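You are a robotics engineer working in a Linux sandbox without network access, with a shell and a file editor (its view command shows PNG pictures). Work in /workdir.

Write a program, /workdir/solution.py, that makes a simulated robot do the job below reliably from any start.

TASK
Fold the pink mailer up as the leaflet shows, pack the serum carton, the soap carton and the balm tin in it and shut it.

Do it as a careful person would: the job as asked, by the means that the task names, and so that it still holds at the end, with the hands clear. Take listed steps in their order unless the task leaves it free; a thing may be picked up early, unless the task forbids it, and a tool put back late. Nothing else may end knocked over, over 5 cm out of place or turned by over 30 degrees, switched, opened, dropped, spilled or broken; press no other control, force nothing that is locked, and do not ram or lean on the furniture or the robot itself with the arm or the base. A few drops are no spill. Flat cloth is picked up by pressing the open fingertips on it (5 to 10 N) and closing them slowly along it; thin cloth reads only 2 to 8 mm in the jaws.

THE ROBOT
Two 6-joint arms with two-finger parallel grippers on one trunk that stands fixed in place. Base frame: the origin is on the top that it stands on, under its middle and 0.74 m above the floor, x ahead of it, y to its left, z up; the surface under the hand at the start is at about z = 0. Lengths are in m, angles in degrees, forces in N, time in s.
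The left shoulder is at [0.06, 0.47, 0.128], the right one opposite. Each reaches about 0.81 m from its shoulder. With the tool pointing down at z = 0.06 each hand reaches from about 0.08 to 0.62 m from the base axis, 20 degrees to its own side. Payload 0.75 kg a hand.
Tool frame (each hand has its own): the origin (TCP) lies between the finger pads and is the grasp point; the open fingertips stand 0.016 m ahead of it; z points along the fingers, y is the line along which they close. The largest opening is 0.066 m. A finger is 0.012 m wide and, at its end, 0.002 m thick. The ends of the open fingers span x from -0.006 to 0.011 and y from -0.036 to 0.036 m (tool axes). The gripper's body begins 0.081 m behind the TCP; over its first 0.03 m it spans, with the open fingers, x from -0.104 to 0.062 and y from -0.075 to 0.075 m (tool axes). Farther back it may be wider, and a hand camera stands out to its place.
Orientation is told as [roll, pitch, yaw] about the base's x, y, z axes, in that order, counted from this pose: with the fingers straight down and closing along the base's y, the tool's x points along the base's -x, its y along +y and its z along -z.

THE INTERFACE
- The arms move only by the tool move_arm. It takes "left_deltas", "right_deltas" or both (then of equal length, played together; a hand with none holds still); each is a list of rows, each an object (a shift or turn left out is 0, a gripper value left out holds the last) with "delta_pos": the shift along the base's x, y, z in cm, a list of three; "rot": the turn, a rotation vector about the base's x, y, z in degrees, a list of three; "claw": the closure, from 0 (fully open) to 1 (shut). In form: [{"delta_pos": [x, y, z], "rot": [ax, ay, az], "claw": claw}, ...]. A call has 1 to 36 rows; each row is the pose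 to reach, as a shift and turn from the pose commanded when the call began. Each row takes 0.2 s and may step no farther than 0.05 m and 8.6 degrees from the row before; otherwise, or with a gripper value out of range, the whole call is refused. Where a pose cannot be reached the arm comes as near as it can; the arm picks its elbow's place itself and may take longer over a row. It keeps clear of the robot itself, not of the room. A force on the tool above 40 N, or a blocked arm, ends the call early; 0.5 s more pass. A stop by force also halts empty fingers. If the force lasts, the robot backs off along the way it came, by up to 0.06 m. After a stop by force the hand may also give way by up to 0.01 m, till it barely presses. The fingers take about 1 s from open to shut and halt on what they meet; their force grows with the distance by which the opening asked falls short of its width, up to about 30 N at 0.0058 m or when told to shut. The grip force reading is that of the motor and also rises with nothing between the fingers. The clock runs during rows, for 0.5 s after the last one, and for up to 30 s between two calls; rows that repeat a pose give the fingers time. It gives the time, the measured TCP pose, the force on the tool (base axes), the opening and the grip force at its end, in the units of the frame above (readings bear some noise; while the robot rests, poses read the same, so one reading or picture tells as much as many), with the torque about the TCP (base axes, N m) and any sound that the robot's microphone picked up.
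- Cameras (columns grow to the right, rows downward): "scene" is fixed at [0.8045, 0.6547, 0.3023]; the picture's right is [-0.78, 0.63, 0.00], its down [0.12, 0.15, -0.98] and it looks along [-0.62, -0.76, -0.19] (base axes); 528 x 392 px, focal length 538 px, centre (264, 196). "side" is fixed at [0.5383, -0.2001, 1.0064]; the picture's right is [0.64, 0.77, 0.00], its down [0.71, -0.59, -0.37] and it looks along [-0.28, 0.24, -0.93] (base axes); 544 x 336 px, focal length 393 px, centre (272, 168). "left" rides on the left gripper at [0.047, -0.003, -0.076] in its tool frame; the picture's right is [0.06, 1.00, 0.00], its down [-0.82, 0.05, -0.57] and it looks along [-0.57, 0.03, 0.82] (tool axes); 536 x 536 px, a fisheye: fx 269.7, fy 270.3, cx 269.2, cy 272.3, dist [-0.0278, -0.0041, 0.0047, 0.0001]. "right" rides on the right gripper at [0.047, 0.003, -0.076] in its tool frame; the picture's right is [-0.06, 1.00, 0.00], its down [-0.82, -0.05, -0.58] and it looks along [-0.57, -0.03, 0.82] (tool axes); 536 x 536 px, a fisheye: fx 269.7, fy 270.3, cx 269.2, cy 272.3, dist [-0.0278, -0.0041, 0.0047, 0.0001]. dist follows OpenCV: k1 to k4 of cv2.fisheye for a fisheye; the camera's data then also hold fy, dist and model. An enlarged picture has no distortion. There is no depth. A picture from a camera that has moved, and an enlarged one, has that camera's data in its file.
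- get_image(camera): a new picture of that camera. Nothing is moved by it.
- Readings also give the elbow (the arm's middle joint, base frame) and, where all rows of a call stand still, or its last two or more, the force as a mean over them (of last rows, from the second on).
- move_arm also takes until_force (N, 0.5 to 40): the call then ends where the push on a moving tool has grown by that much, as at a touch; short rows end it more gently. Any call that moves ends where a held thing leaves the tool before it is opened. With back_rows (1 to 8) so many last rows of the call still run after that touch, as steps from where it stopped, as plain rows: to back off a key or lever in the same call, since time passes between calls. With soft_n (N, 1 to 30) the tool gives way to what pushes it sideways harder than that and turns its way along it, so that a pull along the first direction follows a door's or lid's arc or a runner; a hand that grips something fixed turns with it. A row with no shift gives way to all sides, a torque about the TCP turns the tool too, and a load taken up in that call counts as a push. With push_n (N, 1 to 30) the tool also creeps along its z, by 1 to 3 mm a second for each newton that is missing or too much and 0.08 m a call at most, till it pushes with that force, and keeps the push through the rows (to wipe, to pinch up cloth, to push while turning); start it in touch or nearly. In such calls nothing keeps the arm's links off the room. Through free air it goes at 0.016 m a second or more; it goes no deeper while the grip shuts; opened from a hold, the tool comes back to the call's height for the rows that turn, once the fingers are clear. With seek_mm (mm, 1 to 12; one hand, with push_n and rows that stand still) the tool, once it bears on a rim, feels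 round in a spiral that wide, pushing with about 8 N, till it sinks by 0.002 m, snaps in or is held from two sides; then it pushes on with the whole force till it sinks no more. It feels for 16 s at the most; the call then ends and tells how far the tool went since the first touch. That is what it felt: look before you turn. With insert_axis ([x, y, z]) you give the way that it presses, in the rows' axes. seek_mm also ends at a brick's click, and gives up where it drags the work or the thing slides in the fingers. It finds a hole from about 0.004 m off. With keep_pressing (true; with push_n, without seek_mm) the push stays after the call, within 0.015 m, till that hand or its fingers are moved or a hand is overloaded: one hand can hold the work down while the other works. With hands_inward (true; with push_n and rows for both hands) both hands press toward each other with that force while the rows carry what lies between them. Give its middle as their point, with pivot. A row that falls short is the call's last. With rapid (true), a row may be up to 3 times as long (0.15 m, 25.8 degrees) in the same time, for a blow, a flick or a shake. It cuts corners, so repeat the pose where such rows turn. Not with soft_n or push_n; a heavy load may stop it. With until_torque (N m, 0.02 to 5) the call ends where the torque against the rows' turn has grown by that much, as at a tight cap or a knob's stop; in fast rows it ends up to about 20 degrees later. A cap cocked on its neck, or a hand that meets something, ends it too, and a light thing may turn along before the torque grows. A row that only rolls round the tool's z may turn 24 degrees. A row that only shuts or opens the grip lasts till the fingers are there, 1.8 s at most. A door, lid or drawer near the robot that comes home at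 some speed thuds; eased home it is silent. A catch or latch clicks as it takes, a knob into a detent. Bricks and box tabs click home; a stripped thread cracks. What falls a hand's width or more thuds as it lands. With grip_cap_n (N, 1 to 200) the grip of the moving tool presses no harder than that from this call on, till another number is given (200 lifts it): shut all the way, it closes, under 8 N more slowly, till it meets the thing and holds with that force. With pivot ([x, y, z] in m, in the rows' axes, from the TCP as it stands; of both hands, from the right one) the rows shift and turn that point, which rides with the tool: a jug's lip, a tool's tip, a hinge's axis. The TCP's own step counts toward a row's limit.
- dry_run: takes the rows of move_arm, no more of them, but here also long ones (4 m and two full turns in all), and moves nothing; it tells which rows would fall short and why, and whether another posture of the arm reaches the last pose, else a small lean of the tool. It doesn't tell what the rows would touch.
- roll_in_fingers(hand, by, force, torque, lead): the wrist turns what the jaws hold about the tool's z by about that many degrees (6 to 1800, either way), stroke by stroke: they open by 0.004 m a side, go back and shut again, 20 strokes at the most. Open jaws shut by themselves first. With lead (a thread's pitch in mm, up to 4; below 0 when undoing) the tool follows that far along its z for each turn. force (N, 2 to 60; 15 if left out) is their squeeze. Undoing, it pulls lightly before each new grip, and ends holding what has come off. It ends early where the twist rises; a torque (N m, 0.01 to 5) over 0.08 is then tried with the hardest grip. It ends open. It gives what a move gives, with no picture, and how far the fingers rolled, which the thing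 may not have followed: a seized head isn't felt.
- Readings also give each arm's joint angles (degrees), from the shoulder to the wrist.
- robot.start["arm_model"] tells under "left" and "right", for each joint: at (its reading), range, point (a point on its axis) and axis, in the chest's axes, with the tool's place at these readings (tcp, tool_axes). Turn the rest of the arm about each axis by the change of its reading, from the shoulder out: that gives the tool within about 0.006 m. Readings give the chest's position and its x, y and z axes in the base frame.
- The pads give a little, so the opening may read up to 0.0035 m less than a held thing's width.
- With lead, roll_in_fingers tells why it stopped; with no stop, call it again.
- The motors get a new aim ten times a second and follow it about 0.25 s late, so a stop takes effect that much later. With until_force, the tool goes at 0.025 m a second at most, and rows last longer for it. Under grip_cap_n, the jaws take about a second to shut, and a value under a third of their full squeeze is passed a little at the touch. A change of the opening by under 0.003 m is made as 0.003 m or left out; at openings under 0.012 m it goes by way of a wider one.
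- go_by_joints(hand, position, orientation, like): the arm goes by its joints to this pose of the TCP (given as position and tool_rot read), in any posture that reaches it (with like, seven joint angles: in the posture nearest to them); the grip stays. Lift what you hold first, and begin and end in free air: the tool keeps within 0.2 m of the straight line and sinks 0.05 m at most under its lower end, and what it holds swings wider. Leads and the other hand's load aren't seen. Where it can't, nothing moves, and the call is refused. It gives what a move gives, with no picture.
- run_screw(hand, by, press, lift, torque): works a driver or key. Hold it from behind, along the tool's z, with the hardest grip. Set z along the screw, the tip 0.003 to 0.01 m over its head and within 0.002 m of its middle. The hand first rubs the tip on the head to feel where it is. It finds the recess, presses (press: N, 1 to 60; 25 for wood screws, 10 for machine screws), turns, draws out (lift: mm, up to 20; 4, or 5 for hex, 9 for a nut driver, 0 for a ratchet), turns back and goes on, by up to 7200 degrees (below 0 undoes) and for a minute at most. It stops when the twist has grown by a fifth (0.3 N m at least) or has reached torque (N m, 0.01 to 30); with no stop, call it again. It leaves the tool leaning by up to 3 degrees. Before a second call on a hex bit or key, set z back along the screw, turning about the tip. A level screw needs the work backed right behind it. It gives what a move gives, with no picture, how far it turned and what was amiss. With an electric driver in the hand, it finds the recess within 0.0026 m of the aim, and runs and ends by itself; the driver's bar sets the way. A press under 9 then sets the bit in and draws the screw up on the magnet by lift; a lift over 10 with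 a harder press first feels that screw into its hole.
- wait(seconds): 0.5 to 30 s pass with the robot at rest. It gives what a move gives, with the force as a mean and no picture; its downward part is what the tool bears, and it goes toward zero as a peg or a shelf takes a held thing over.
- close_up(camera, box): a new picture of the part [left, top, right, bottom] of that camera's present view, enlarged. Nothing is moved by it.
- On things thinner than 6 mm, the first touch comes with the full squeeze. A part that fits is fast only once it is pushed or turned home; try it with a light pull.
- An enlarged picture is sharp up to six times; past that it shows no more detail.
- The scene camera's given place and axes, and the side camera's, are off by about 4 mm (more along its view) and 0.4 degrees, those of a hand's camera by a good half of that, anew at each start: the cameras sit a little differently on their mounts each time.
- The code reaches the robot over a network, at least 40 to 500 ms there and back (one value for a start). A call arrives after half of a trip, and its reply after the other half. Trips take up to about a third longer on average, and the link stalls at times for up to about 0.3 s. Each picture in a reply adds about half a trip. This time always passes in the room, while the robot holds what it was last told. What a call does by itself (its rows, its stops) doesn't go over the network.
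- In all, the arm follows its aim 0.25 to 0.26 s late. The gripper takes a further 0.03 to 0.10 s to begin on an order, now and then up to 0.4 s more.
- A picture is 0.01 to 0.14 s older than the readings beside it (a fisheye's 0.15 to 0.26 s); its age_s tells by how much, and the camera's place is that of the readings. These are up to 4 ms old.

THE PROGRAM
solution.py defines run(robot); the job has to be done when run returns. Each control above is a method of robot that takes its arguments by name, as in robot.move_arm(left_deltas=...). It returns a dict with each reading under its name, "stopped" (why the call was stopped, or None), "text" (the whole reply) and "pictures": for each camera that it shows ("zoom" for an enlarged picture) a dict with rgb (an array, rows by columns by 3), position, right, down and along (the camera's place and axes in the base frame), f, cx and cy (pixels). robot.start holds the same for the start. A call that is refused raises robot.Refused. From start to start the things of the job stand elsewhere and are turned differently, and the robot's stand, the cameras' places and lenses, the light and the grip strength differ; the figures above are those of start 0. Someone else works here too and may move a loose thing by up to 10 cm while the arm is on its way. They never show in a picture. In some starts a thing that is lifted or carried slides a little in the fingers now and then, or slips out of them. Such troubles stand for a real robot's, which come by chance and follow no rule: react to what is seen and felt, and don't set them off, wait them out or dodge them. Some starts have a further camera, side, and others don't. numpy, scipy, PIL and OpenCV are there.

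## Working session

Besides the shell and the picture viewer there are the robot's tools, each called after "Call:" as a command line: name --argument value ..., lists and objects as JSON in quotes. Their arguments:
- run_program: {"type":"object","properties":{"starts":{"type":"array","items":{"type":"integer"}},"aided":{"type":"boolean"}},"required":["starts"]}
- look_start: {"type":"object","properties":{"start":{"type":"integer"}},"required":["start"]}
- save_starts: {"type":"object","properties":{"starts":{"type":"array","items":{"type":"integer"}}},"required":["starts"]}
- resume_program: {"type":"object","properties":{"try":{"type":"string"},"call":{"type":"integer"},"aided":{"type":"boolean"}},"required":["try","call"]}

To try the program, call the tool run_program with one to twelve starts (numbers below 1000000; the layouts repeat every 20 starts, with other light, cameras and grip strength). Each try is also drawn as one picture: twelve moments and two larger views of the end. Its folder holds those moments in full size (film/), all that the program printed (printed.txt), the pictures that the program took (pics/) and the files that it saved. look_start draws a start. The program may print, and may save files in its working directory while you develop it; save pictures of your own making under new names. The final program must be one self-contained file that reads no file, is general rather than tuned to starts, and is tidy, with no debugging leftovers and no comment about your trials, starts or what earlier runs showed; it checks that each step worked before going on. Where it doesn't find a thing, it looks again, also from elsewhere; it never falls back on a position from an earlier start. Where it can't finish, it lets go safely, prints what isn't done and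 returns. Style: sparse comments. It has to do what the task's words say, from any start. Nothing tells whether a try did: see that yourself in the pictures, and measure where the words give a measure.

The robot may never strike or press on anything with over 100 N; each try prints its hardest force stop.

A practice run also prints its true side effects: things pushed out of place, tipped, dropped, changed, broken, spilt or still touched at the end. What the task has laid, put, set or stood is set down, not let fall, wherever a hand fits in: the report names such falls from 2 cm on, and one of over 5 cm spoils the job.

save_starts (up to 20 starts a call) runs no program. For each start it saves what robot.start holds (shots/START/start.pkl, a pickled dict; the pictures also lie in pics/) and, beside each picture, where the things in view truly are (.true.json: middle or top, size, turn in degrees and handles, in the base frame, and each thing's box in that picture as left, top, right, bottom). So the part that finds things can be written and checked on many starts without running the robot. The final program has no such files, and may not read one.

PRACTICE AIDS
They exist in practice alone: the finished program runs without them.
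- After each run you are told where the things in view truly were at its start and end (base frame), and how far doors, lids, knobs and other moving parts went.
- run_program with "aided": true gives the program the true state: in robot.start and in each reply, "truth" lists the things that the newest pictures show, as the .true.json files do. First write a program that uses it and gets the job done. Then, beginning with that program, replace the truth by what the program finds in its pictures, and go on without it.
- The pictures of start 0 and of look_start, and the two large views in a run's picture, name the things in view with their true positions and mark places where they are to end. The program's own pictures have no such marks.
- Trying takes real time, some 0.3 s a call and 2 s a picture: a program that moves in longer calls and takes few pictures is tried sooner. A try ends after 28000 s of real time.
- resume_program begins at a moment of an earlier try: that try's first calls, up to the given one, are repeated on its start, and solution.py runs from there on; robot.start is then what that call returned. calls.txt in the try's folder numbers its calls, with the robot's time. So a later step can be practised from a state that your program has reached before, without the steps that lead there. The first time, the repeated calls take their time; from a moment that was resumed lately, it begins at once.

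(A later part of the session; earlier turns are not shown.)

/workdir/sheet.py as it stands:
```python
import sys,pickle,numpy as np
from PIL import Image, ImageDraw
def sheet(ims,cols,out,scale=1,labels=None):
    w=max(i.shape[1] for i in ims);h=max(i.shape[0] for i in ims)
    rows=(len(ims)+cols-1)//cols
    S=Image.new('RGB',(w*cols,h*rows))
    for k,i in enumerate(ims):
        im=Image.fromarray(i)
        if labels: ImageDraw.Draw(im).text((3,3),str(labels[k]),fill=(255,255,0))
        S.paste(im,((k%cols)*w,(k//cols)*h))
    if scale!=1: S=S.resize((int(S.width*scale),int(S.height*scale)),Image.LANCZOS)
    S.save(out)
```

```bash
cd /workdir; cat dev/base.py dev/rig.py dev/model.py; cat dev/devx.py; cat tr
```

```text
import contextlib
import re
from typing import NamedTuple
import cv2
import numpy as np
from scipy import ndimage as ndi
from scipy.optimize import least_squares
from scipy.spatial.transform import Rotation

HANDS = ('left', 'right')
SIDE = {'left': 1, 'right': -1}
DOWN = np.diag([-1., 1., -1.])
UP = np.array([0., 0., 1.])


def vec(*a): return np.array(a, float)
def unit(v): return v / np.linalg.norm(v)
def sin(a): return np.sin(np.radians(a))
def cos(a): return np.cos(np.radians(a))
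def atan(y, x): return np.degrees(np.arctan2(y, x))
def wrap(a): return (a + 180) % 360 - 180
def rv(v): return cv2.Rodrigues(np.radians(np.array(v, float)))[0]
def vr(R): return np.degrees(Rotation.from_matrix(R).as_rotvec())
def Rx(a): return np.array([[1, 0, 0], [0, cos(a), -sin(a)], [0, sin(a), cos(a)]])
def Ry(a): return np.array([[cos(a), 0, sin(a)], [0, 1, 0], [-sin(a), 0, cos(a)]])
def Rz(a): return np.array([[cos(a), -sin(a), 0], [sin(a), cos(a), 0], [0, 0, 1]])
def rpy(a): return Rz(a[2]) @ Ry(a[1]) @ Rx(a[0]) @ DOWN


def ori(heading, lean, spin=0):
    """Fingers leaning from straight down toward heading; with no spin they close level."""
    return Rz(heading) @ Ry(-lean) @ Rz(spin) @ DOWN


class Arm:
    def __init__(self, name):
        self.name = name
        self.offset = np.zeros(6)   # true joint angles less their readings
        self.mount = np.zeros(6)    # the hand camera's shift and turn on its mount
        self.way = np.zeros(6)      # which way each joint last moved, -1 to 1
        self.trim = np.zeros(6)
        self.low = 0.               # how much lower than reckoned its fingertips are
        self.sent = self.aim = None
        self.lost = False           # after a stop, the commanded pose is known only roughly


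class Rig:
    """Moves both fingertip points to true poses, making up for joint offsets, sag and friction."""

    def __init__(self, robot):
        self.robot, self.reply = robot, robot.start
        self.arms = {h: Arm(h) for h in HANDS}
        self.carrying, self.heard = False, 0
        self.scene_fix = np.zeros(6)    # how the scene camera sits on its mount
        for h in HANDS:
            self.resync(h)

    def call(self, name, **args):
        try:
            reply = getattr(self.robot, name)(**args)
        except self.robot.Refused as refusal:
            self.give_up(str(refusal))
        if 'left_position' in reply:
            self.reply = reply
        self.heard += reply['text'].count('click')
        return reply

    def read(self, h):
        return 1000 * vec(*self.reply[h + '_position']), rpy(self.reply[h + '_tool_rot'])

    def joints(self, h): return ik(h, *self.read(h))
    def width(self, h): return 1000 * self.reply[h + '_grip_width']
    def force(self, h): return vec(*self.reply[h + '_wrist_force'])

    def pose(self, h):
        p, R = fk(h, self.joints(h) + self.arms[h].offset)
        return Pose(p + R @ TIP - self.arms[h].low * UP, R, self.width(h))

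    def wanted(self, h, to): return ik(h, *to.moved(self.arms[h].low * UP).tool) - self.arms[h].offset

    def halted(self, h, width):
        """After a stop, the commanded pose is the measured one raised by most of the arm's sag."""
        q = self.joints(h)
        return Pose(*fk(h, q - .8 * droop(h, q)[0]), width)

    def resync(self, h):
        arm = self.arms[h]
        width = arm.aim.width if arm.aim else OPEN
        arm.sent, arm.aim, arm.trim = self.halted(h, width), self.pose(h).but(width=width), np.zeros(6)

    def give_up(self, why):
        for h, arm in self.arms.items():
            self.resync(h)
            arm.lost = True
        raise Stuck(why)

    def jump(self, h, to):
        """Goes through free air by the joints, which also makes the commanded pose known."""
        arm = self.arms[h]
        at, turn = fk(h, self.wanted(h, to))
        angles = Rotation.from_matrix(turn @ DOWN).as_euler('xyz', degrees=True)
        self.call('go_by_joints', hand=h, position=(at / 1000).tolist(), orientation=angles.tolist())
        arm.sent, arm.aim = Pose(at, turn, arm.aim.width), Pose(to.at, to.axes, arm.aim.width)
        arm.trim, arm.lost = np.zeros(6), False

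    def send(self, rows, **options):
        """Plays the commanded poses; goes on where card merely slipped from between the fingers."""
        while rows:
            rows = divided(rows, {h: self.arms[h].sent for h in rows}, 48, 8.4)
            deltas, done = {}, min(36, *map(len, rows.values()))
            for h, poses in rows.items():
                p0, R0 = self.arms[h].sent[:2]
                deltas[h + '_deltas'] = [{'delta_pos': ((to.at - p0) / 10).tolist(), 'rot': vr(to.axes @ R0.T).tolist(),
                                          'claw': float(np.clip(1 - to.width / OPEN, 0, 1))} for to in poses[:done]]
                self.arms[h].sent = poses[done - 1]
            reply = self.call('move_arm', **deltas, **options)
            if reply['stopped'] or re.search('measured one|out of reach', reply['text']):
                slipped = re.search(r'row (\d+) .*left the tool', reply['stopped'] or '')
                if self.carrying or not slipped:
                    self.give_up(reply['stopped'] or 'a hand fell short of its aim')
                count, done = max(map(len, rows.values())), max(min(int(slipped[1]), done) - 1, 0)
                for h, arm in self.arms.items():
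                    rows.setdefault(h, [arm.sent] * count)
                    arm.sent, arm.lost = self.halted(h, rows[h][done].width), True
            rows = {h: poses[done:] for h, poses in rows.items() if poses[done:]}

    def go(self, step=25., turn=6., hold=0, lead=.9, **paths):
        """The hands pass the poses of their paths together; lead is the share of the joints' friction made up for."""
        rows, steps = {}, divided(paths, {h: self.arms[h].aim for h in paths}, step, turn)
        for h, poses in {h: [reachable(h, to) for to in poses] for h, poses in steps.items()}.items():
            arm, last, rows[h] = self.arms[h], self.joints(h), []
            still = all(np.allclose(to.at, arm.aim.at) and np.allclose(to.axes, arm.aim.axes) for to in poses)
            for to in poses:
                q = self.wanted(h, to)
                if not still:
                    arm.way, last = np.clip(arm.way + (q - last) / .12, -1, 1), q
                rows[h].append(self.command(h, to, lead))
            rows[h] += rows[h][-1:] * hold
            arm.aim = poses[-1]
        self.send(rows)

    def command(self, h, to, lead=.9):
        arm, q = self.arms[h], self.wanted(h, to)
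        sag, band = droop(h, q, to.push)
        return Pose(*fk(h, q - sag + arm.way * band * lead + arm.trim), to.width)

    def travel(self, step=35., hold=0, **paths):
        """Like go, but the hands turn the way round that their joints allow."""
        for h in paths:
            if self.arms[h].lost:
                self.jump(h, reachable(h, self.pose(h).moved(10 * UP)))
        fine, now = {h: [] for h in paths}, {h: self.arms[h].aim for h in paths}
        for i in range(max(map(len, paths.values()))):
            to = {h: path[min(i, len(path) - 1)] for h, path in paths.items()}
            ends = {h: [ik(h, *pose.tool) for pose in (now[h], to[h])] for h in paths}
            n = max(max(np.linalg.norm(to[h].at - now[h].at) / step, abs(b - a).max() / 7) for h, (a, b) in ends.items())
            for h, (a, b) in ends.items():
                for t in np.linspace(0, 1, int(n) + 2)[1:]:
                    pose = now[h].toward(to[h], t)
                    fine[h].append(pose.but(axes=fk(h, a + t * (b - a))[1]) if abs(a - b)[[3, 5]].max() > 60 else pose)
            now = to
        for h in paths:
            self.arms[h].trim = np.zeros(6)
        self.go(step=45, turn=8, hold=hold, **fine)

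    def limit_grip(self, h, force=200): self.send({h: [self.arms[h].sent] * 2}, grip_cap_n=force)
    def miss(self, h): return self.pose(h).at - self.arms[h].aim.at

    def settle(self, *hands, tolerance=.8, tries=3):
        """Works the last few millimetres off in free air."""
        for _ in range(tries):
            rows = {}
            for h in hands:
                arm = self.arms[h]
                if np.linalg.norm(self.miss(h)) > tolerance:
                    error = self.wanted(h, arm.aim) - self.joints(h)
                    error[abs(error) < [.04, .04, .05, .15, .1, .5]] = 0
                    onward = error * arm.way > .8 * abs(error)
                    arm.trim = np.clip(arm.trim + error * np.where(onward, 1, .4), -1, 1)
                    arm.way = np.where(error != 0, np.sign(error), arm.way)
                    rows[h] = [self.command(h, arm.aim)]
            if rows:
                self.send(rows)

    def camera(self, picture, name):
        """The picture with its camera's calibrated place in mm, and how far off that may still be."""
        axes = Rotation.from_matrix(np.c_[picture['right'], picture['down'], picture['along']]).as_matrix()
        view = dict(picture, name=name, position=1000 * picture['position'], axes=axes, doubt=np.repeat([.7, .15], 3))
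        if name not in HANDS:
            return dict(shifted(view, self.scene_fix), doubt=np.repeat([1, .12], 3))
        p, R = self.read(name)
        view['joints'] = self.joints(name)
        view['seat'] = R.T @ (view['position'] - p), R.T @ axes
        view['position'], view['axes'] = seated(view, self.arms[name].offset, self.arms[name].mount)
        return view

    def look(self, name):
        return develop(self.camera(self.call('get_image', camera=name)['pictures'][name], name))

    def zoom(self, centre, half):
        """The scene camera's enlarged picture of what lies this far round a point."""
        view = self.camera(self.robot.start['pictures']['scene'], 'scene')
        size = vec(*view['rgb'].shape[1::-1])
        reach = size * np.clip(half * view['f'] / ((centre - view['position']) @ view['axes'][:, 2]) / size[1], 1 / 12, 1 / 2)
        middle = np.clip(project(view, centre), reach, size - reach)
        reply = self.call('close_up', camera='scene', box=[*map(float, middle - reach), *map(float, middle + reach)])
        return develop(self.camera(reply['pictures']['zoom'], 'scene'))


def seated(view, offset, mount):
    p, R = fk(view['name'], view['joints'] + offset)
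    return p + R @ (view['seat'][0] + mount[:3]), R @ rv(mount[3:]) @ view['seat'][1]
# ---------------------------------------------------------------- the mailer
# Its frame: the middle of its floor, u toward the front wall, v to the left of that, z up.

CARD = 3.


def both_sides(points): return vec(*points, *[(u, -v) for u, v in points[::-1]])


def blank():
    """Panels by name: (parent, hinge point, hinge axis, outline on the flat blank). The floor can tip up about the back crease."""
    ear = vec((62.3, 94.5), (62.3, 146.3), (66.3, 150.3), (102.4, 150.3), (115.6, 125.8), (118.2, 94.5))
    wing = vec((-122.8, 87.8), (-123.6, 94.6), (-126.4, 102.6), (-133.2, 112.6), (-142, 120.6), (-154, 128.6),
               (-171.6, 138.8), (-209.6, 138.8), (-227.2, 87.8))
    inner = both_sides([(165.5, 56.4), (225.2, 53.6), (225.2, 42.4), (228, 40.6), (228, 21.8), (225.2, 20)])[:, ::-1]
    panels = {
        'floor': (None, (-59, 0), (0, -1), both_sides([(59, 98), (-59, 98)])),
        'front': ('floor', (59, 0), (0, -1), both_sides([(109.6, 2), (114.5, 9), (120.3, 10.7), (120.3, 95), (59, 95)])),
        'back': (None, (-59, 0), (0, 1), both_sides([(-59, 95), (-119.7, 95)])),
        'lid': ('back', (-119.7, 0), (0, 1), both_sides([(-119.7, 87.8), (-234, 87.8)])),
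        'tuck': ('lid', (-234, 0), (0, 1),
                 both_sides([(-234, 82.4), (-269, 82.4), (-277, 81), (-283.3, 76.5), (-287.7, 70), (-289.2, 62)]))}
    for s in (1, -1):
        panels['front ear', s] = 'front', (0, 94.5 * s), (s, 0), ear * [1, s]
        panels['back ear', s] = 'back', (0, 94.5 * s), (s, 0), ear * [-1, s]
        panels['outer', s] = 'floor', (0, 98 * s), (s, 0), both_sides([(98 * s, 60.4), (159.5 * s, 60.4)])[:, ::-1]
        panels['top', s] = ('outer', s), (0, 159.5 * s), (s, 0), both_sides([(159.5 * s, 56.6), (165.5 * s, 56.4)])[:, ::-1]
        panels['inner', s] = ('top', s), (0, 165.5 * s), (s, 0), inner * [1, s]
        panels['wing', s] = 'lid', (0, 87.8 * s), (s, 0), wing * [1, s]
    return panels


PANELS = blank()
HINGES = {name: (vec(*point, CARD / 2), vec(*axis, 0)) for name, (_, point, axis, _) in PANELS.items()}


def placed(place):
    """The mailer's frame from (x, y, heading)."""
    return vec(place[0], place[1], 0), Rz(place[2])


def frames(angles, base=(np.zeros(3), np.eye(3))):
    out = {None: base}
    for name, (parent, *_) in PANELS.items():
        (p, R), (hinge, axis) = out[parent], HINGES[name]
        turn = rv(axis * angles.get(name, 0.))
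        out[name] = p + R @ (hinge - turn @ hinge), R @ turn
    return out




# ---- dev only
import sys, traceback, pickle, time
np.set_printoptions(suppress=True,linewidth=200,precision=1)
SHORT={'front wall':'front','back wall':'back','lid':'lid'}
for _w,_s in (('left',-1),('right',1)):
    for _a,_b in (('front ear','front ear'),('back ear','back ear'),('outer wall','outer'),('wall top','top'),('inner wall','inner'),('lid wing','wing')): SHORT[_w+' '+_a]=(_b,_s)
def truth(r): return {t['name'].replace('pink mailer ',''):t for t in r.get('truth',[])}
def tangles(r): return {SHORT.get(k,'tuck' if 'tuck' in k or 'flap' in k else k):t['now'] for k,t in truth(r).items() if 'now' in t}
def sname(k): return k if isinstance(k,str) else ''.join(w[:2] for w in k[0].split())+'+-'[k[1]<0]
def tplace(T):
    c=np.array(T['pink mailer']['centre'])[:2]*1000; a=wrap(2*(T['pink mailer']['yaw']-90))/2
    loc={'front wall':(59,0),'back wall':(-59,0),'left outer wall':(0,-98),'right outer wall':(0,98)}
    A=np.array([(0,0)]+[loc[k] for k in loc if k in T]); B=np.array([c]+[np.array(T[k]['pivot'][:2])*1000 for k in loc if k in T])
    return least_squares(lambda x:np.r_[(A@Rz(x[2])[:2,:2].T+x[:2]-B).ravel(),(x[2]-a)*1.0],[*c,a]).x
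DRY=False
class D: chunk={}; log=[]; looks=[]; marks={}; job=None; gauge=np.zeros(3); known={}; rig=None
def packed(view):
    v={k:x for k,x in view.items() if k not in('pink','light','rgb','tint')}; v['png']=cv2.imencode('.png',view['rgb'])[1]; return v
_call0=Rig.call
def _call(self,name,**args):
    reply=_call0(self,name,**args)
    D.known.update(truth(reply)); D.rig=self
    st=[(f.name,f.lineno) for f in traceback.extract_stack()[:-1] if f.filename.endswith('solution.py') and f.name not in('<lambda>','send','_chunked','go','travel','<module>','run')]
    D.log.append(dict(name=name,stack=st,args={k:(len(v) if 'deltas' in k else v) for k,v in args.items()},reply={k:v for k,v in reply.items() if k not in('pictures','arm_model')},
        aim={h:tuple(a.aim) for h,a in self.arms.items()},pose={h:tuple(self.pose(h)) for h in HANDS},low={h:a.low for h,a in self.arms.items()},place=None if D.job is None else D.job.place.copy()))
    return reply
Rig.call=_call
def state_of(job):
    return dict(t=job.rig.reply['t'],p=job.rig.reply['right_position'],arms={h:dict(vars(a),aim=tuple(a.aim),sent=tuple(a.sent)) for h,a in job.rig.arms.items()},calls=len(D.log)+D.base,gauge=D.gauge,known=dict(D.known),
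        job={k:pickle.loads(pickle.dumps(v)) for k,v in vars(job).items() if k not in('rig','shape','taken')},scene_fix=job.rig.scene_fix,heard=job.rig.heard,scene=dict(D.scene,rgb=D.scene['rgb'][...,:0]))
def restore(robot,S):
    rig=Rig(robot); rig.scene_fix=S['scene_fix']; rig.heard=S.get('heard',0); robot.start.setdefault('pictures',{})['scene']=D.scene=S['scene']
    for h,a in S['arms'].items():
        vars(rig.arms[h]).update(a)
        for k in ('aim','sent'): setattr(rig.arms[h],k,Pose(*a[k]))
    job=Job(rig,S['job']['place']); vars(job).update(S['job']); D.gauge=S['gauge']; D.known=dict(S['known']); D.base=S['calls']
    return job
_camera=Rig.camera; D.views=[]
def _cam(self,picture,name):
    v=_camera(self,picture,name)
    if picture is not D.scene: D.views.append(v)
    return v
Rig.camera=_cam
def recorded(f,tag):
    def g(job,*a):
        D.views=[]; place,angles=job.place.copy(),dict(job.angles); out=f(job,*a)
        fresh={}
        for e in D.log[-len(D.views):]: fresh.update(truth(e['reply']))
        L=dict(tag=tag,call=len(D.log)+D.base,step=D.step,hand=a[0] if tag=='mailer' else 'left',names=a[1:] if tag=='mailer' else (a[0].name,),views=[packed(v) for v in D.views],place=place,angles=angles,truth=dict(D.known),fresh=fresh,gauge=D.gauge,
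            poses={k:tuple(job.rig.pose(k)) for k in HANDS},out=out,fixed=True)
        if tag=='mailer': L.update(fit=job.shape.fit,got=(job.shape.place,job.shape.angles))
        D.looks.append(L); return out
    return g
_send=Rig.send
def _chunked(self,rows,**o):
    names=[f.name for f in traceback.extract_stack()]
    n=max([c for k,c in D.chunk.items() if k in names]+[0])
    if not n or DRY: return _send(self,rows,**o)
    for i in range(0,max(map(len,rows.values())),n): _send(self,{h:r[i:i+n] for h,r in rows.items()},**o)
Rig.send=_chunked
def dry_spot(job,item):
    return vec({'b':341,'so':268}.get(item.name[0],268 if item.name[1]=='o' else 198),225,9),Rz(float(__import__('os').environ.get('YAW',90)))
def dev_run(robot,first=None,last=None,chunk={},flat=False):
    D.chunk=chunk; D.base=0; D.step='calibrate'; D.known.update(truth(robot.start)); job=None; D.scene=robot.start.get('pictures',{}).get('scene')
    if DRY: _seat=Job.seat_side; Job.seat_side=lambda j,s:(_seat(j,s),setattr(j.rig,'heard',2))
    if DRY: Job.measure=lambda *a:True; Job.spot=dry_spot; Job.gripping=lambda *a:None; Job.slide_of=lambda *a:np.zeros(3); Job.rate_in_box=lambda *a:1
    else: Job.measure=recorded(Job.measure,'mailer'); Job.spot=recorded(Job.spot,'item'); Job.slide_of=recorded(Job.slide_of,'held'); Job.rate_in_box=recorded(Job.rate_in_box,'stowed')
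    try:
        if first and not flat: job=restore(robot,min(STATES,key=lambda S:abs(S.get('t',0)-robot.start['t'])+1000*abs(vec(*S.get('p',[0,0,0]))-robot.start['right_position']).sum()))
        elif DRY: rig=Rig(robot); [rig.jump(h,PARK[h]) for h in HANDS]; job=Job(rig,vec(*D.dry_place))
        else:
            rig=Rig(robot); job=Job(rig,calibrate(rig))
            if 'pink mailer' in D.known: D.gauge=job.place-tplace(D.known)
        D.job=job
        S=list(job.stages()); names=[s[0].__name__+('_'+getattr(s[1],'name',s[1]).split()[0] if s[1] else '') for s in S]
        if flat:
            job.place=vec(250,10,0); job.angles={('outer',1):90}; Job.measure=lambda *a:True; Job.see=lambda j,h,*a:j.rise(h,135)
        elif not first: job.see('right')
        for name,stage in list(zip(names,S))[names.index(first) if first else 0:names.index(last)+1 if last else None]:
            D.step=name; D.marks[name]=state_of(job)
            if DRY: print('\n==',name,file=sys.stderr)
            job.do(*stage)
        print('DONE',D.step); D.marks['end']=state_of(job)
    except Stuck as e:
        print('STUCK in',D.step,e)
        if DRY: raise
    finally:
        if not DRY: pickle.dump(dict(log=D.log,looks=D.looks,marks=D.marks,base=D.base,gauge=D.gauge),open('dev.pkl','wb'))
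#!/bin/bash
python3 -c "
exec(open('/workdir/dev/h.py').read())
trace($1)"
```

```bash
cd /workdir; ./tr "'070_start79',55,90,only='lift',full=True" | head -80; cat dev/tools.py
```

```text
73 lift_front/hold_behind_front/hold/pin/land:909 |L [22 -22 136] d[0.3 0. 2.2] F[-1 4 -2] P[0 0 0] w0.0 |R [30 -131 135] d[0.4 0.1 -0.3] F[0 0 -1] P[0 0 0] w0.0
74 lift_front/hold_behind_front/hold/pin/land:910 |L [22 -21 13] d[0.2 0.6 2.2] F[0 -1 1] P[0 0 0] w0.0 |R [30 -131 135] d[0.7 0.4 0.2] F[0 -1 -1] P[0 0 0] w0.0
75 front/hold_behind_front/hold/pin/land/settle:285 |L [22 -22 10] d[-0.5 -0.3 -0.8] F[0 4 0] P[0 0 0] w0.0 |R [30 -130 135] d[0.7 0.8 0.5] F[0 0 -1] P[0 0 0] w0.0
76 front/hold_behind_front/hold/pin/land/settle:285 |L [21 -23 10] d[-0.9 -0.6 -1.2] F[-1 5 0] P[0 0 0] w0.0 |R [31 -130 136] d[0.8 0.8 0.7] F[1 -1 0] P[0 0 0] w0.0
77 lift_front/hold_behind_front/hold/pin/land:912 |L [22 -23 5] d[-0.4 -1.1 2. ] F[-3 4 8] P[0 0 -3] w0.0 |R [31 -130 136] d[0.9 0.9 1. ] F[0 -1 -1] P[0 0 0] w0.0
78 lift_front/hold_behind_front/hold/pin:921 |L [21 -24 3] d[-0.8 -0.8 -0.8] F[-1 -2 34] P[0 0 -24] w0.0 |R [31 -130 136] d[0.9 0.7 1. ] F[1 -1 -2] P[0 0 0] w0.0
80    see [ 276.6 -130.3    5. ] 
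81 lift_front/lift/land:909 |L [20 -24 3] d[-0.9 -0.8 -0.8] F[0 -3 32] P[0 0 -24] w0.0 |R [108 -30 86] d[-0.2 -1.7 1.4] F[-2 -1 0] P[0 0 0] w31.7
82 lift_front/lift/land:910 |L [20 -24 3] d[-0.9 -0.8 -0.8] F[0 -4 32] P[0 0 -24] w0.0 |R [109 -29 11] d[0.5 -1.4 -0.7] F[0 1 1] P[0 0 0] w31.7
83 lift_front/lift/land/settle:285 |L [20 -24 3] d[-0.9 -0.8 -0.8] F[0 -3 31] P[0 0 -24] w0.0 |R [109 -29 11] d[0.6 -0.7 -0.7] F[-2 -2 0] P[0 0 0] w31.7
84 lift_front/lift/land/settle:285 |L [20 -24 3] d[-0.9 -0.8 -0.8] F[0 -4 32] P[0 0 -24] w0.0 |R [108 -27 11] d[-0.3 0.6 -0.3] F[-1 0 0] P[0 0 0] w31.7
85 lift_front/lift/land:912 |L [20 -24 3] d[-0.9 -0.8 -0.8] F[1 -5 31] P[0 0 -24] w0.0 |R [110 -27 6] d[1. 0.6 2.5] F[1 -1 9] P[0 0 -3] w31.3
86 lift_front/lift:943 |L [20 -24 3] d[-0.9 -0.8 -0.8] F[1 -4 30] P[0 0 -24] w0.0 |R [109 -28 5] d[0.4 0.1 0.1] F[0 -2 5] P[0 0 0] w31.3
87 lift_front/lift:944 |L [20 -24 3] d[-0.9 -0.8 -0.8] F[0 -4 30] P[0 0 -24] w0.0 |R [109 -28 4] d[0.9 -0.2 -1. ] F[0 -2 1] P[0 0 0] w19.8
88 lift_front/lift:905 |L [20 -22 3] d[-1. 0.8 -1.3] F[-11 2 28] P[10 0 -24] w0.0 |R [108 -28 3] d[-0.1 -0.2 -1.5] F[14 -2 4] P[-15 0 -1] w21.1
89 lift_front/lift:905 |L [20 -23 3] d[-1. 0.2 -1. ] F[-6 1 27] P[5 0 -24] w0.0 |R [58 -23 31] d[-18.9 4.6 -23.1] F[3 2 0] P[-7 0 -13] w19.4
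90 lift_front/lift:905 |L [20 -24 3] d[-1. -0.6 -0.8] F[0 -2 30] P[0 0 -24] w0.0 |R [86 -27 69] d[-2.1 1.3 1.2] F[-3 -1 -1] P[0 0 0] w19.4
import sys,glob,json,os
from PIL import Image, ImageDraw
_d=os.path.dirname(os.path.abspath(__file__))
for _f in open(_d+'/LIB').read().split(): exec(compile(open(_d+'/'+_f).read(),_f,'exec'))
sys.path.insert(0,_d+'/..')
from sheet import sheet
SLOTS = [vec((18.4, 89.7), (43.6, 89.7), (43.6, 94.5), (18.4, 94.5)) * [a, b] for a in (1, -1) for b in (1, -1)]
def rundir(pat): return sorted(glob.glob('/workdir/runs/'+pat))[-1]
def load(pat,f='log.pkl'): return pickle.load(open(rundir(pat)+'/'+f,'rb'))
def dense(P,step=4.):
    out=[]
    for a,b in zip(P,np.roll(P,-1,0)):
        n=max(1,int(np.linalg.norm(b-a)/step)); out+=[a+(b-a)*k/n for k in range(n)]
    return np.array(out)
def overlay(c,place,q={},scale=1,gain=1.0):
    im=cv2.resize(np.clip(c['rgb']*gain,0,255).astype(np.uint8),None,fx=scale,fy=scale,interpolation=cv2.INTER_CUBIC)
    F=frames(q,placed(place))
    for n,P in [(n,v[3]) for n,v in PANELS.items()]+[('floor',s) for s in SLOTS]:
        P=dense(P); X=F[n][0]+np.c_[P,np.full(len(P),CARD/2)]@F[n][1].T
        uv=project(c,X)*scale-0.5
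        if np.abs(uv).max()<5000: cv2.polylines(im,[np.round(uv*16).astype(np.int32)],True,(0,255,0),1,cv2.LINE_AA,4)
    return im
class Fake:
    def __init__(s,start): s.start=start
def zooms(pat,cols=4,scale=.75,gain=1.5,kind='zoom',pick=None):
    fs=[f for f in sorted(glob.glob(rundir(pat)+'/pics/*'+kind+'.png')) if '/000_' not in f]
    if pick is not None: fs=[fs[i] for i in pick]
    sheet([np.clip(np.array(Image.open(f))[...,:3]*gain,0,255).astype(np.uint8) for f in fs],min(cols,len(fs)),'/workdir/v/a.png',scale,[os.path.basename(f)[:-4] for f in fs])
def dev(pat): return load(pat,'dev.pkl')
def trace(pat,a=0,b=9999,hands=HANDS,only=None,full=False):
    d=dev(pat) if isinstance(pat,str) else pat; last={}; pl=None; n=len(d['log'])
    if a<0: a+=n+d['base']+1
    for i,e in enumerate(d['log'],d['base']+1):
        r=e['reply']; T=truth(r); st='/'.join(f for f,_ in e['stack'] if f not in('dev_run','_call','until','against','do','t_measure','gather','look','zoom'))
        show=a<=i<=b and (only is None or only in st)
        if 'pink mailer' in T: pl=tplace(T)+d['gauge']
        A=tangles(r); ch={k:v for k,v in A.items() if abs(v-last.get(k,0))>1.5}; last.update(ch)
        if e['name'] in('get_image','close_up'):
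            if show and (ch or e['name']=='close_up' and e['args']['camera']=='scene'): print(i,'   see',pl,' '.join('%s=%.0f'%(sname(k),v) for k,v in ch.items()))
            continue
        if not show: continue
        out='%d %s:%d'%(i,st[-44:],e['stack'][-1][1] if e['stack'] else 0); p,R=placed(e['place'] if e['place'] is not None else [0,0,0])
        for h in hands:
            if h+'_deltas' in e['args'] or full or r.get('stopped'):
                at=R.T@(e['pose'][h][0]-p); aim=R.T@(e['aim'][h][0]-p); f=R.T@vec(*r[h+'_wrist_force']); push=R.T@e['aim'][h][3]
                out+=' |%s %s d%s F%s P%s w%.1f'%(h[0].upper(),at.round().astype(int),(at-aim),f.round().astype(int),push.round().astype(int),1000*r[h+'_grip_width'])
        if pl is not None and e['place'] is not None and abs((pl-e['place'])*[1,1,2]).max()>2.5: out+=' M%s'%(pl-e['place'])
        if ch: out+=' '+' '.join('%s=%.0f'%(sname(k),v) for k,v in ch.items())
        if r.get('stopped'): out+=' STOP '+r['stopped'][:60]
        if 'click' in r['text']: out+=' CLICK%d'%r['text'].count('click')
        print(re.sub(r'\[ +','[',re.sub(' +',' ',out)))
def unpack(v):
    v=dict(v); v['rgb']=cv2.imdecode(v.pop('png'),1); return v
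```

```bash
cd /workdir; ./mk 'first="lift_front",last="lift_front",chunk={"lift":1}' '070_start79' lift_front; cat dev/kin.py; cat dev/story.py
```

```text
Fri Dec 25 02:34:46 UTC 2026
# ---------------------------------------------------------------- arms (lengths in mm)

ELBOW = vec(59.55, 0, 300)
FORE, HAND = 300., 199.8
TIP = vec(3.5, 0, 16)   # between the fingertips, in the tool's frame
OPEN = 66.


class Stuck(Exception):
    pass


class Pose(NamedTuple):
    """A hand's state: the point between its fingertips, its axes, its opening and the force it bears on the work with."""
    at: np.ndarray
    axes: np.ndarray
    width: float = OPEN
    push: np.ndarray = np.zeros(3)

    @property
    def tool(self): return self.at - self.axes @ TIP, self.axes
    def but(self, **changes): return self._replace(**changes)
    def moved(self, by): return Pose(self.at + by, self.axes, self.width)
    def within(self, p, R): return Pose(p + R @ self.at, R @ self.axes, self.width, R @ self.push)

    def toward(self, to, t):
        return Pose(self.at + t * (to.at - self.at), rv(t * vr(to.axes @ self.axes.T)) @ self.axes,
                    self.width + t * (to.width - self.width), self.push + t * (to.push - self.push))


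def divided(paths, now, step, turn):
    """Cuts the hands' paths into equally many short steps."""
    poses = {h: [] for h in paths}
    for i in range(max(map(len, paths.values()))):
        to = {h: path[min(i, len(path) - 1)] for h, path in paths.items()}
        n = max(max(np.linalg.norm(to[h].at - now[h].at) / step, np.linalg.norm(vr(to[h].axes @ now[h].axes.T)) / turn)
                for h in paths)
        n = max(1, int(np.ceil(n - 1e-6)))
        for h in paths:
            poses[h] += [now[h].toward(to[h], k / n) for k in range(1, n + 1)]
        now = to
    return poses


def shoulder(h): return vec(60, 470 * SIDE[h], 128)


def chain(h, q):
    m, p = -SIDE[h], shoulder(h)
    R = Rz(m * q[0])
    axes = [m * UP, R[:, 1], R[:, 1]]
    R = R @ Ry(q[1])
    elbow = p + R @ ELBOW
    R = R @ Ry(q[2])
    wrist = elbow + R[:, 2] * FORE
    axes.append(m * R[:, 2])
    R = R @ Rz(m * q[3])
    axes.append(R[:, 1])
    R = R @ Ry(q[4]) @ Rz(m * q[5])
    axes.append(m * R[:, 2])
    return wrist + R[:, 2] * HAND, R, np.array([p, p, elbow, elbow, wrist, wrist]), np.array(axes)


def fk(h, q): return chain(h, q)[:2]


def ik(h, p, R):
    m, upper, bend = -SIDE[h], np.linalg.norm(ELBOW), atan(ELBOW[0], ELBOW[2])
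    w = p - R[:, 2] * HAND - shoulder(h)
    a, r = atan(w[1], w[0]), np.hypot(w[0], w[1])
    e = np.degrees(np.arccos(np.clip((w @ w - upper ** 2 - FORE ** 2) / (2 * upper * FORE), -1, 1)))
    s = atan(r, w[2]) - atan(FORE * sin(e), upper + FORE * cos(e))
    W = (Rz(a) @ Ry(s + e)).T @ R
    return vec(m * a, s - bend, e + bend, m * atan(W[1, 2], W[0, 2]),
               atan(np.hypot(W[0, 2], W[1, 2]), W[2, 2]), m * atan(W[2, 1], -W[2, 0]))


def margin(h, pose):
    """Degrees left before the pose runs into a joint limit, a stretched arm or a straight wrist."""
    q = ik(h, *pose.tool)
    return min(q[2] - 22, 170 - q[2], 66 - q[1], q[1] + 100, 122 - q[4], q[4] - 12, 168 - abs(q[5]), 150 - abs(q[3]))


def reachable(h, pose):
    """The pose itself or, high enough up, the nearest one within the arm's stretch."""
    for pull in range(0, 41 if pose.at[2] > 75 else 1, 4):
        near = pose.but(at=pose.at + pull * unit((shoulder(h) - pose.at) * [1, 1, 0]))
        if margin(h, near) > -3:
            return near
    raise Stuck('the %s hand cannot reach %s' % (h, pose.at.round()))


def droop(h, q, push=np.zeros(3)):
    """Each joint's sag under the arm's weight and its push, and half the width of its friction band."""
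    p, R, P, A = chain(h, q)
    masses = [((P[1] + P[2]) / 2, .8, 2), ((P[2] + P[4]) / 2, .75, 3), (P[4] + R @ [-20, 0, 100], .8, 6)]
    load = vec(*[sum(np.cross(c - P[j], -.0098 * m * UP) @ A[j] for c, m, n in masses if j < n) for j in range(6)])
    pushed = (np.cross(p + R @ TIP - P, push / 1000) * A).sum(1)
    return (load * [.25, .155, .195, .55, .4, .5] - pushed * [.8, .3, .35, .9, .45, 3],
            vec(.26, .2, .55, .2, .12, .35) + abs(load) * [0, .07, 0, .2, .4, 0])


exec(open('/workdir/dev/h.py').read())
for pat in sys.argv[1:]:
    d=dev(pat); print('=====',pat,'gauge',d['gauge'])
    marks=sorted((S['calls'],n) for n,S in d['marks'].items())
    for (a,n),(b,_) in zip(marks,marks[1:]+[(d['base']+len(d['log']),'')]):
        E=d['log'][a-d['base']:b-d['base']]
        ev=[]
        for i,e in enumerate(E,a+1):
            r=e['reply']; st=[f for f,_ in e['stack'] if f not in('dev_run','_call','against','do')]
            if 'click' in r['text']: ev.append('%d:CLICK%d(%s)'%(i,r['text'].count('click'),st[-1]))
            if r.get('stopped'): ev.append('%d:STOP(%s,%s)'%(i,'/'.join(st[-2:]),r['stopped'][8:45]))
            if 'let_go' in st and 'LETGO' not in ev[-1:]: ev.append('LETGO')
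        out=[]
        for L in d['looks']:
            if L['tag']=='mailer' and a<L['call']<=b:
                F=tangles({'truth':L['fresh'].values()}); pl=tplace(L['fresh'] if 'pink mailer' in L['fresh'] else L['truth'])+L['gauge']
                e=L['got'][0]-pl; s=''
                for nm in L['names']:
                    for k in guesses(nm)[0]: s+=' %s %.0f/%s'%(sname(k),L['got'][1].get(k,0),'%.0f'%F[k] if k in F else '?')
                if s or L['fit']<.8 or abs(e*[1,1,2]).max()>3: out.append('%d f%.2f%s%s'%(L['call'],L['fit'],' e%s'%e if abs(e*[1,1,2]).max()>3 else '',s))
        print('%-22s %3d'%(n,a),' | '.join(out),' '.join(ev))/workdir/runs/070_start79 resume at call 72
```

Call:
resume_program --try "070_start79" --call 72 --aided true

```text
start 79: the program ran to its end; ended at 554 s after 390 calls; force stops 0; side effects: mailer is still touched; picture: runs/071_start79/film.png
truly, at the start (base frame, m): pink mailer middle [0.279, -0.087, 0.002], turned 123.0 degrees; serum carton middle [0.194, 0.22, 0.024], turned 90.0 degrees; pink mailer inside top [0.276, -0.089, 0.003], turned 123.0 degrees; soap carton middle [0.264, 0.22, 0.02], turned 83.0 degrees; balm tin middle [0.338, 0.209, 0.02], turned 87.0 degrees; pink mailer front wall middle [0.353, -0.038, 0.002], turned to 0.0 degrees (shut 90.0, open 0.0); pink mailer left front ear middle [0.419, -0.14, 0.002], turned to -0.0 degrees (shut 90.0, open 0.0); pink mailer left outer wall middle [0.35, -0.195, 0.002], turned to -0.0 degrees (shut 90.0, open 0.0); pink mailer left wall top middle [0.368, -0.223, 0.002], turned to 0.0 degrees (shut 90.0, open 0.0); pink mailer back wall middle [0.204, -0.137, 0.002], turned to -0.0 degrees (shut 90.0, open 0.0); pink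 mailer right front ear middle [0.286, 0.062, 0.002], turned to -0.0 degrees (shut 90.0, open 0.0); pink mailer left back ear middle [0.272, -0.237, 0.002], turned to 0.0 degrees (shut 90.0, open 0.0); pink mailer left inner wall middle [0.387, -0.251, 0.002], turned to 0.0 degrees (shut 90.0, open 0.0); pink mailer right outer wall middle [0.208, 0.021, 0.002], turned to -0.0 degrees (shut 90.0, open 0.0); pink mailer right wall top middle [0.189, 0.049, 0.002], turned to 0.0 degrees (shut 90.0, open 0.0); pink mailer right back ear middle [0.139, -0.035, 0.002], turned to 0.0 degrees (shut 90.0, open 0.0)
truly, at the end (base frame, m): pink mailer middle [0.283, -0.132, 0.002], turned 92.0 degrees; serum carton middle [0.194, 0.22, 0.024], turned 90.0 degrees; pink mailer inside top [0.279, -0.132, 0.003], turned 92.0 degrees; soap carton middle [0.264, 0.22, 0.02], turned 83.0 degrees; balm tin middle [0.338, 0.209, 0.02], turned 87.0 degrees; pink mailer front wall middle [0.373, -0.13, 0.004], turned to 4.7 degrees (shut 90.0, open 0.0); pink mailer back wall middle [0.194, -0.135, 0.002], turned to -0.0 degrees (shut 90.0, open 0.0); pink mailer left outer wall middle [0.287, -0.261, 0.002], turned to 0.7 degrees (shut 90.0, open 0.0); pink mailer left front ear middle [0.375, -0.251, 0.004], turned to 0.0 degrees (shut 90.0, open 0.0); pink mailer right outer wall middle [0.28, -0.003, 0.002], turned to 0.3 degrees (shut 90.0, open 0.0); pink mailer right front ear middle [0.368, -0.009, 0.004], turned to 0.3 degrees (shut 90.0, open 0.0); pink mailer left wall top middle [0.288, -0.295, 0.002], turned to 0.0 degrees (shut 90.0, open 0.0); pink mailer left back ear middle [0.199, -0.256, 0.002], turned to 0.4 degrees (shut 90.0, open 0.0); pink mailer right back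 ear middle [0.192, -0.014, 0.002], turned to 0.1 degrees (shut 90.0, open 0.0); pink mailer right wall top middle [0.279, 0.031, 0.002], turned to 0.1 degrees (shut 90.0, open 0.0); pink mailer left inner wall middle [0.289, -0.328, 0.003], turned to -0.1 degrees (shut 90.0, open 0.0)
truly, parts that move: pink mailer front wall turns from 90 (shut) to 0 (open) degrees: 0 at the start, 0 to 20.8 on the way, 4.7 at the end; pink mailer left front ear turns from 90 (shut) to 0 (open) degrees: -0 at the start, -0 to -0 on the way, 0 at the end; pink mailer left outer wall turns from 90 (shut) to 0 (open) degrees: -0 at the start, -0 to 0.7 on the way, 0.7 at the end; pink mailer left wall top turns from 90 (shut) to 0 (open) degrees: 0 at the start, 0 to 0.3 on the way, 0 at the end; pink mailer back wall turns from 90 (shut) to 0 (open) degrees: -0 at the start, -0 to -0 on the way, -0 at the end; pink mailer right front ear turns from 90 (shut) to 0 (open) degrees: -0 at the start, -0 to 0.4 on the way, 0.3 at the end; pink mailer left back ear turns from 90 (shut) to 0 (open) degrees: 0 at the start, 0 to 0.4 on the way, 0.4 at the end; pink mailer left inner wall turns from 90 (shut) to 0 (open) degrees: 0 at the start, -0.1 to 0 on the way, -0.1 at the end
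STUCK in lift_front the card did not keep its fold
```

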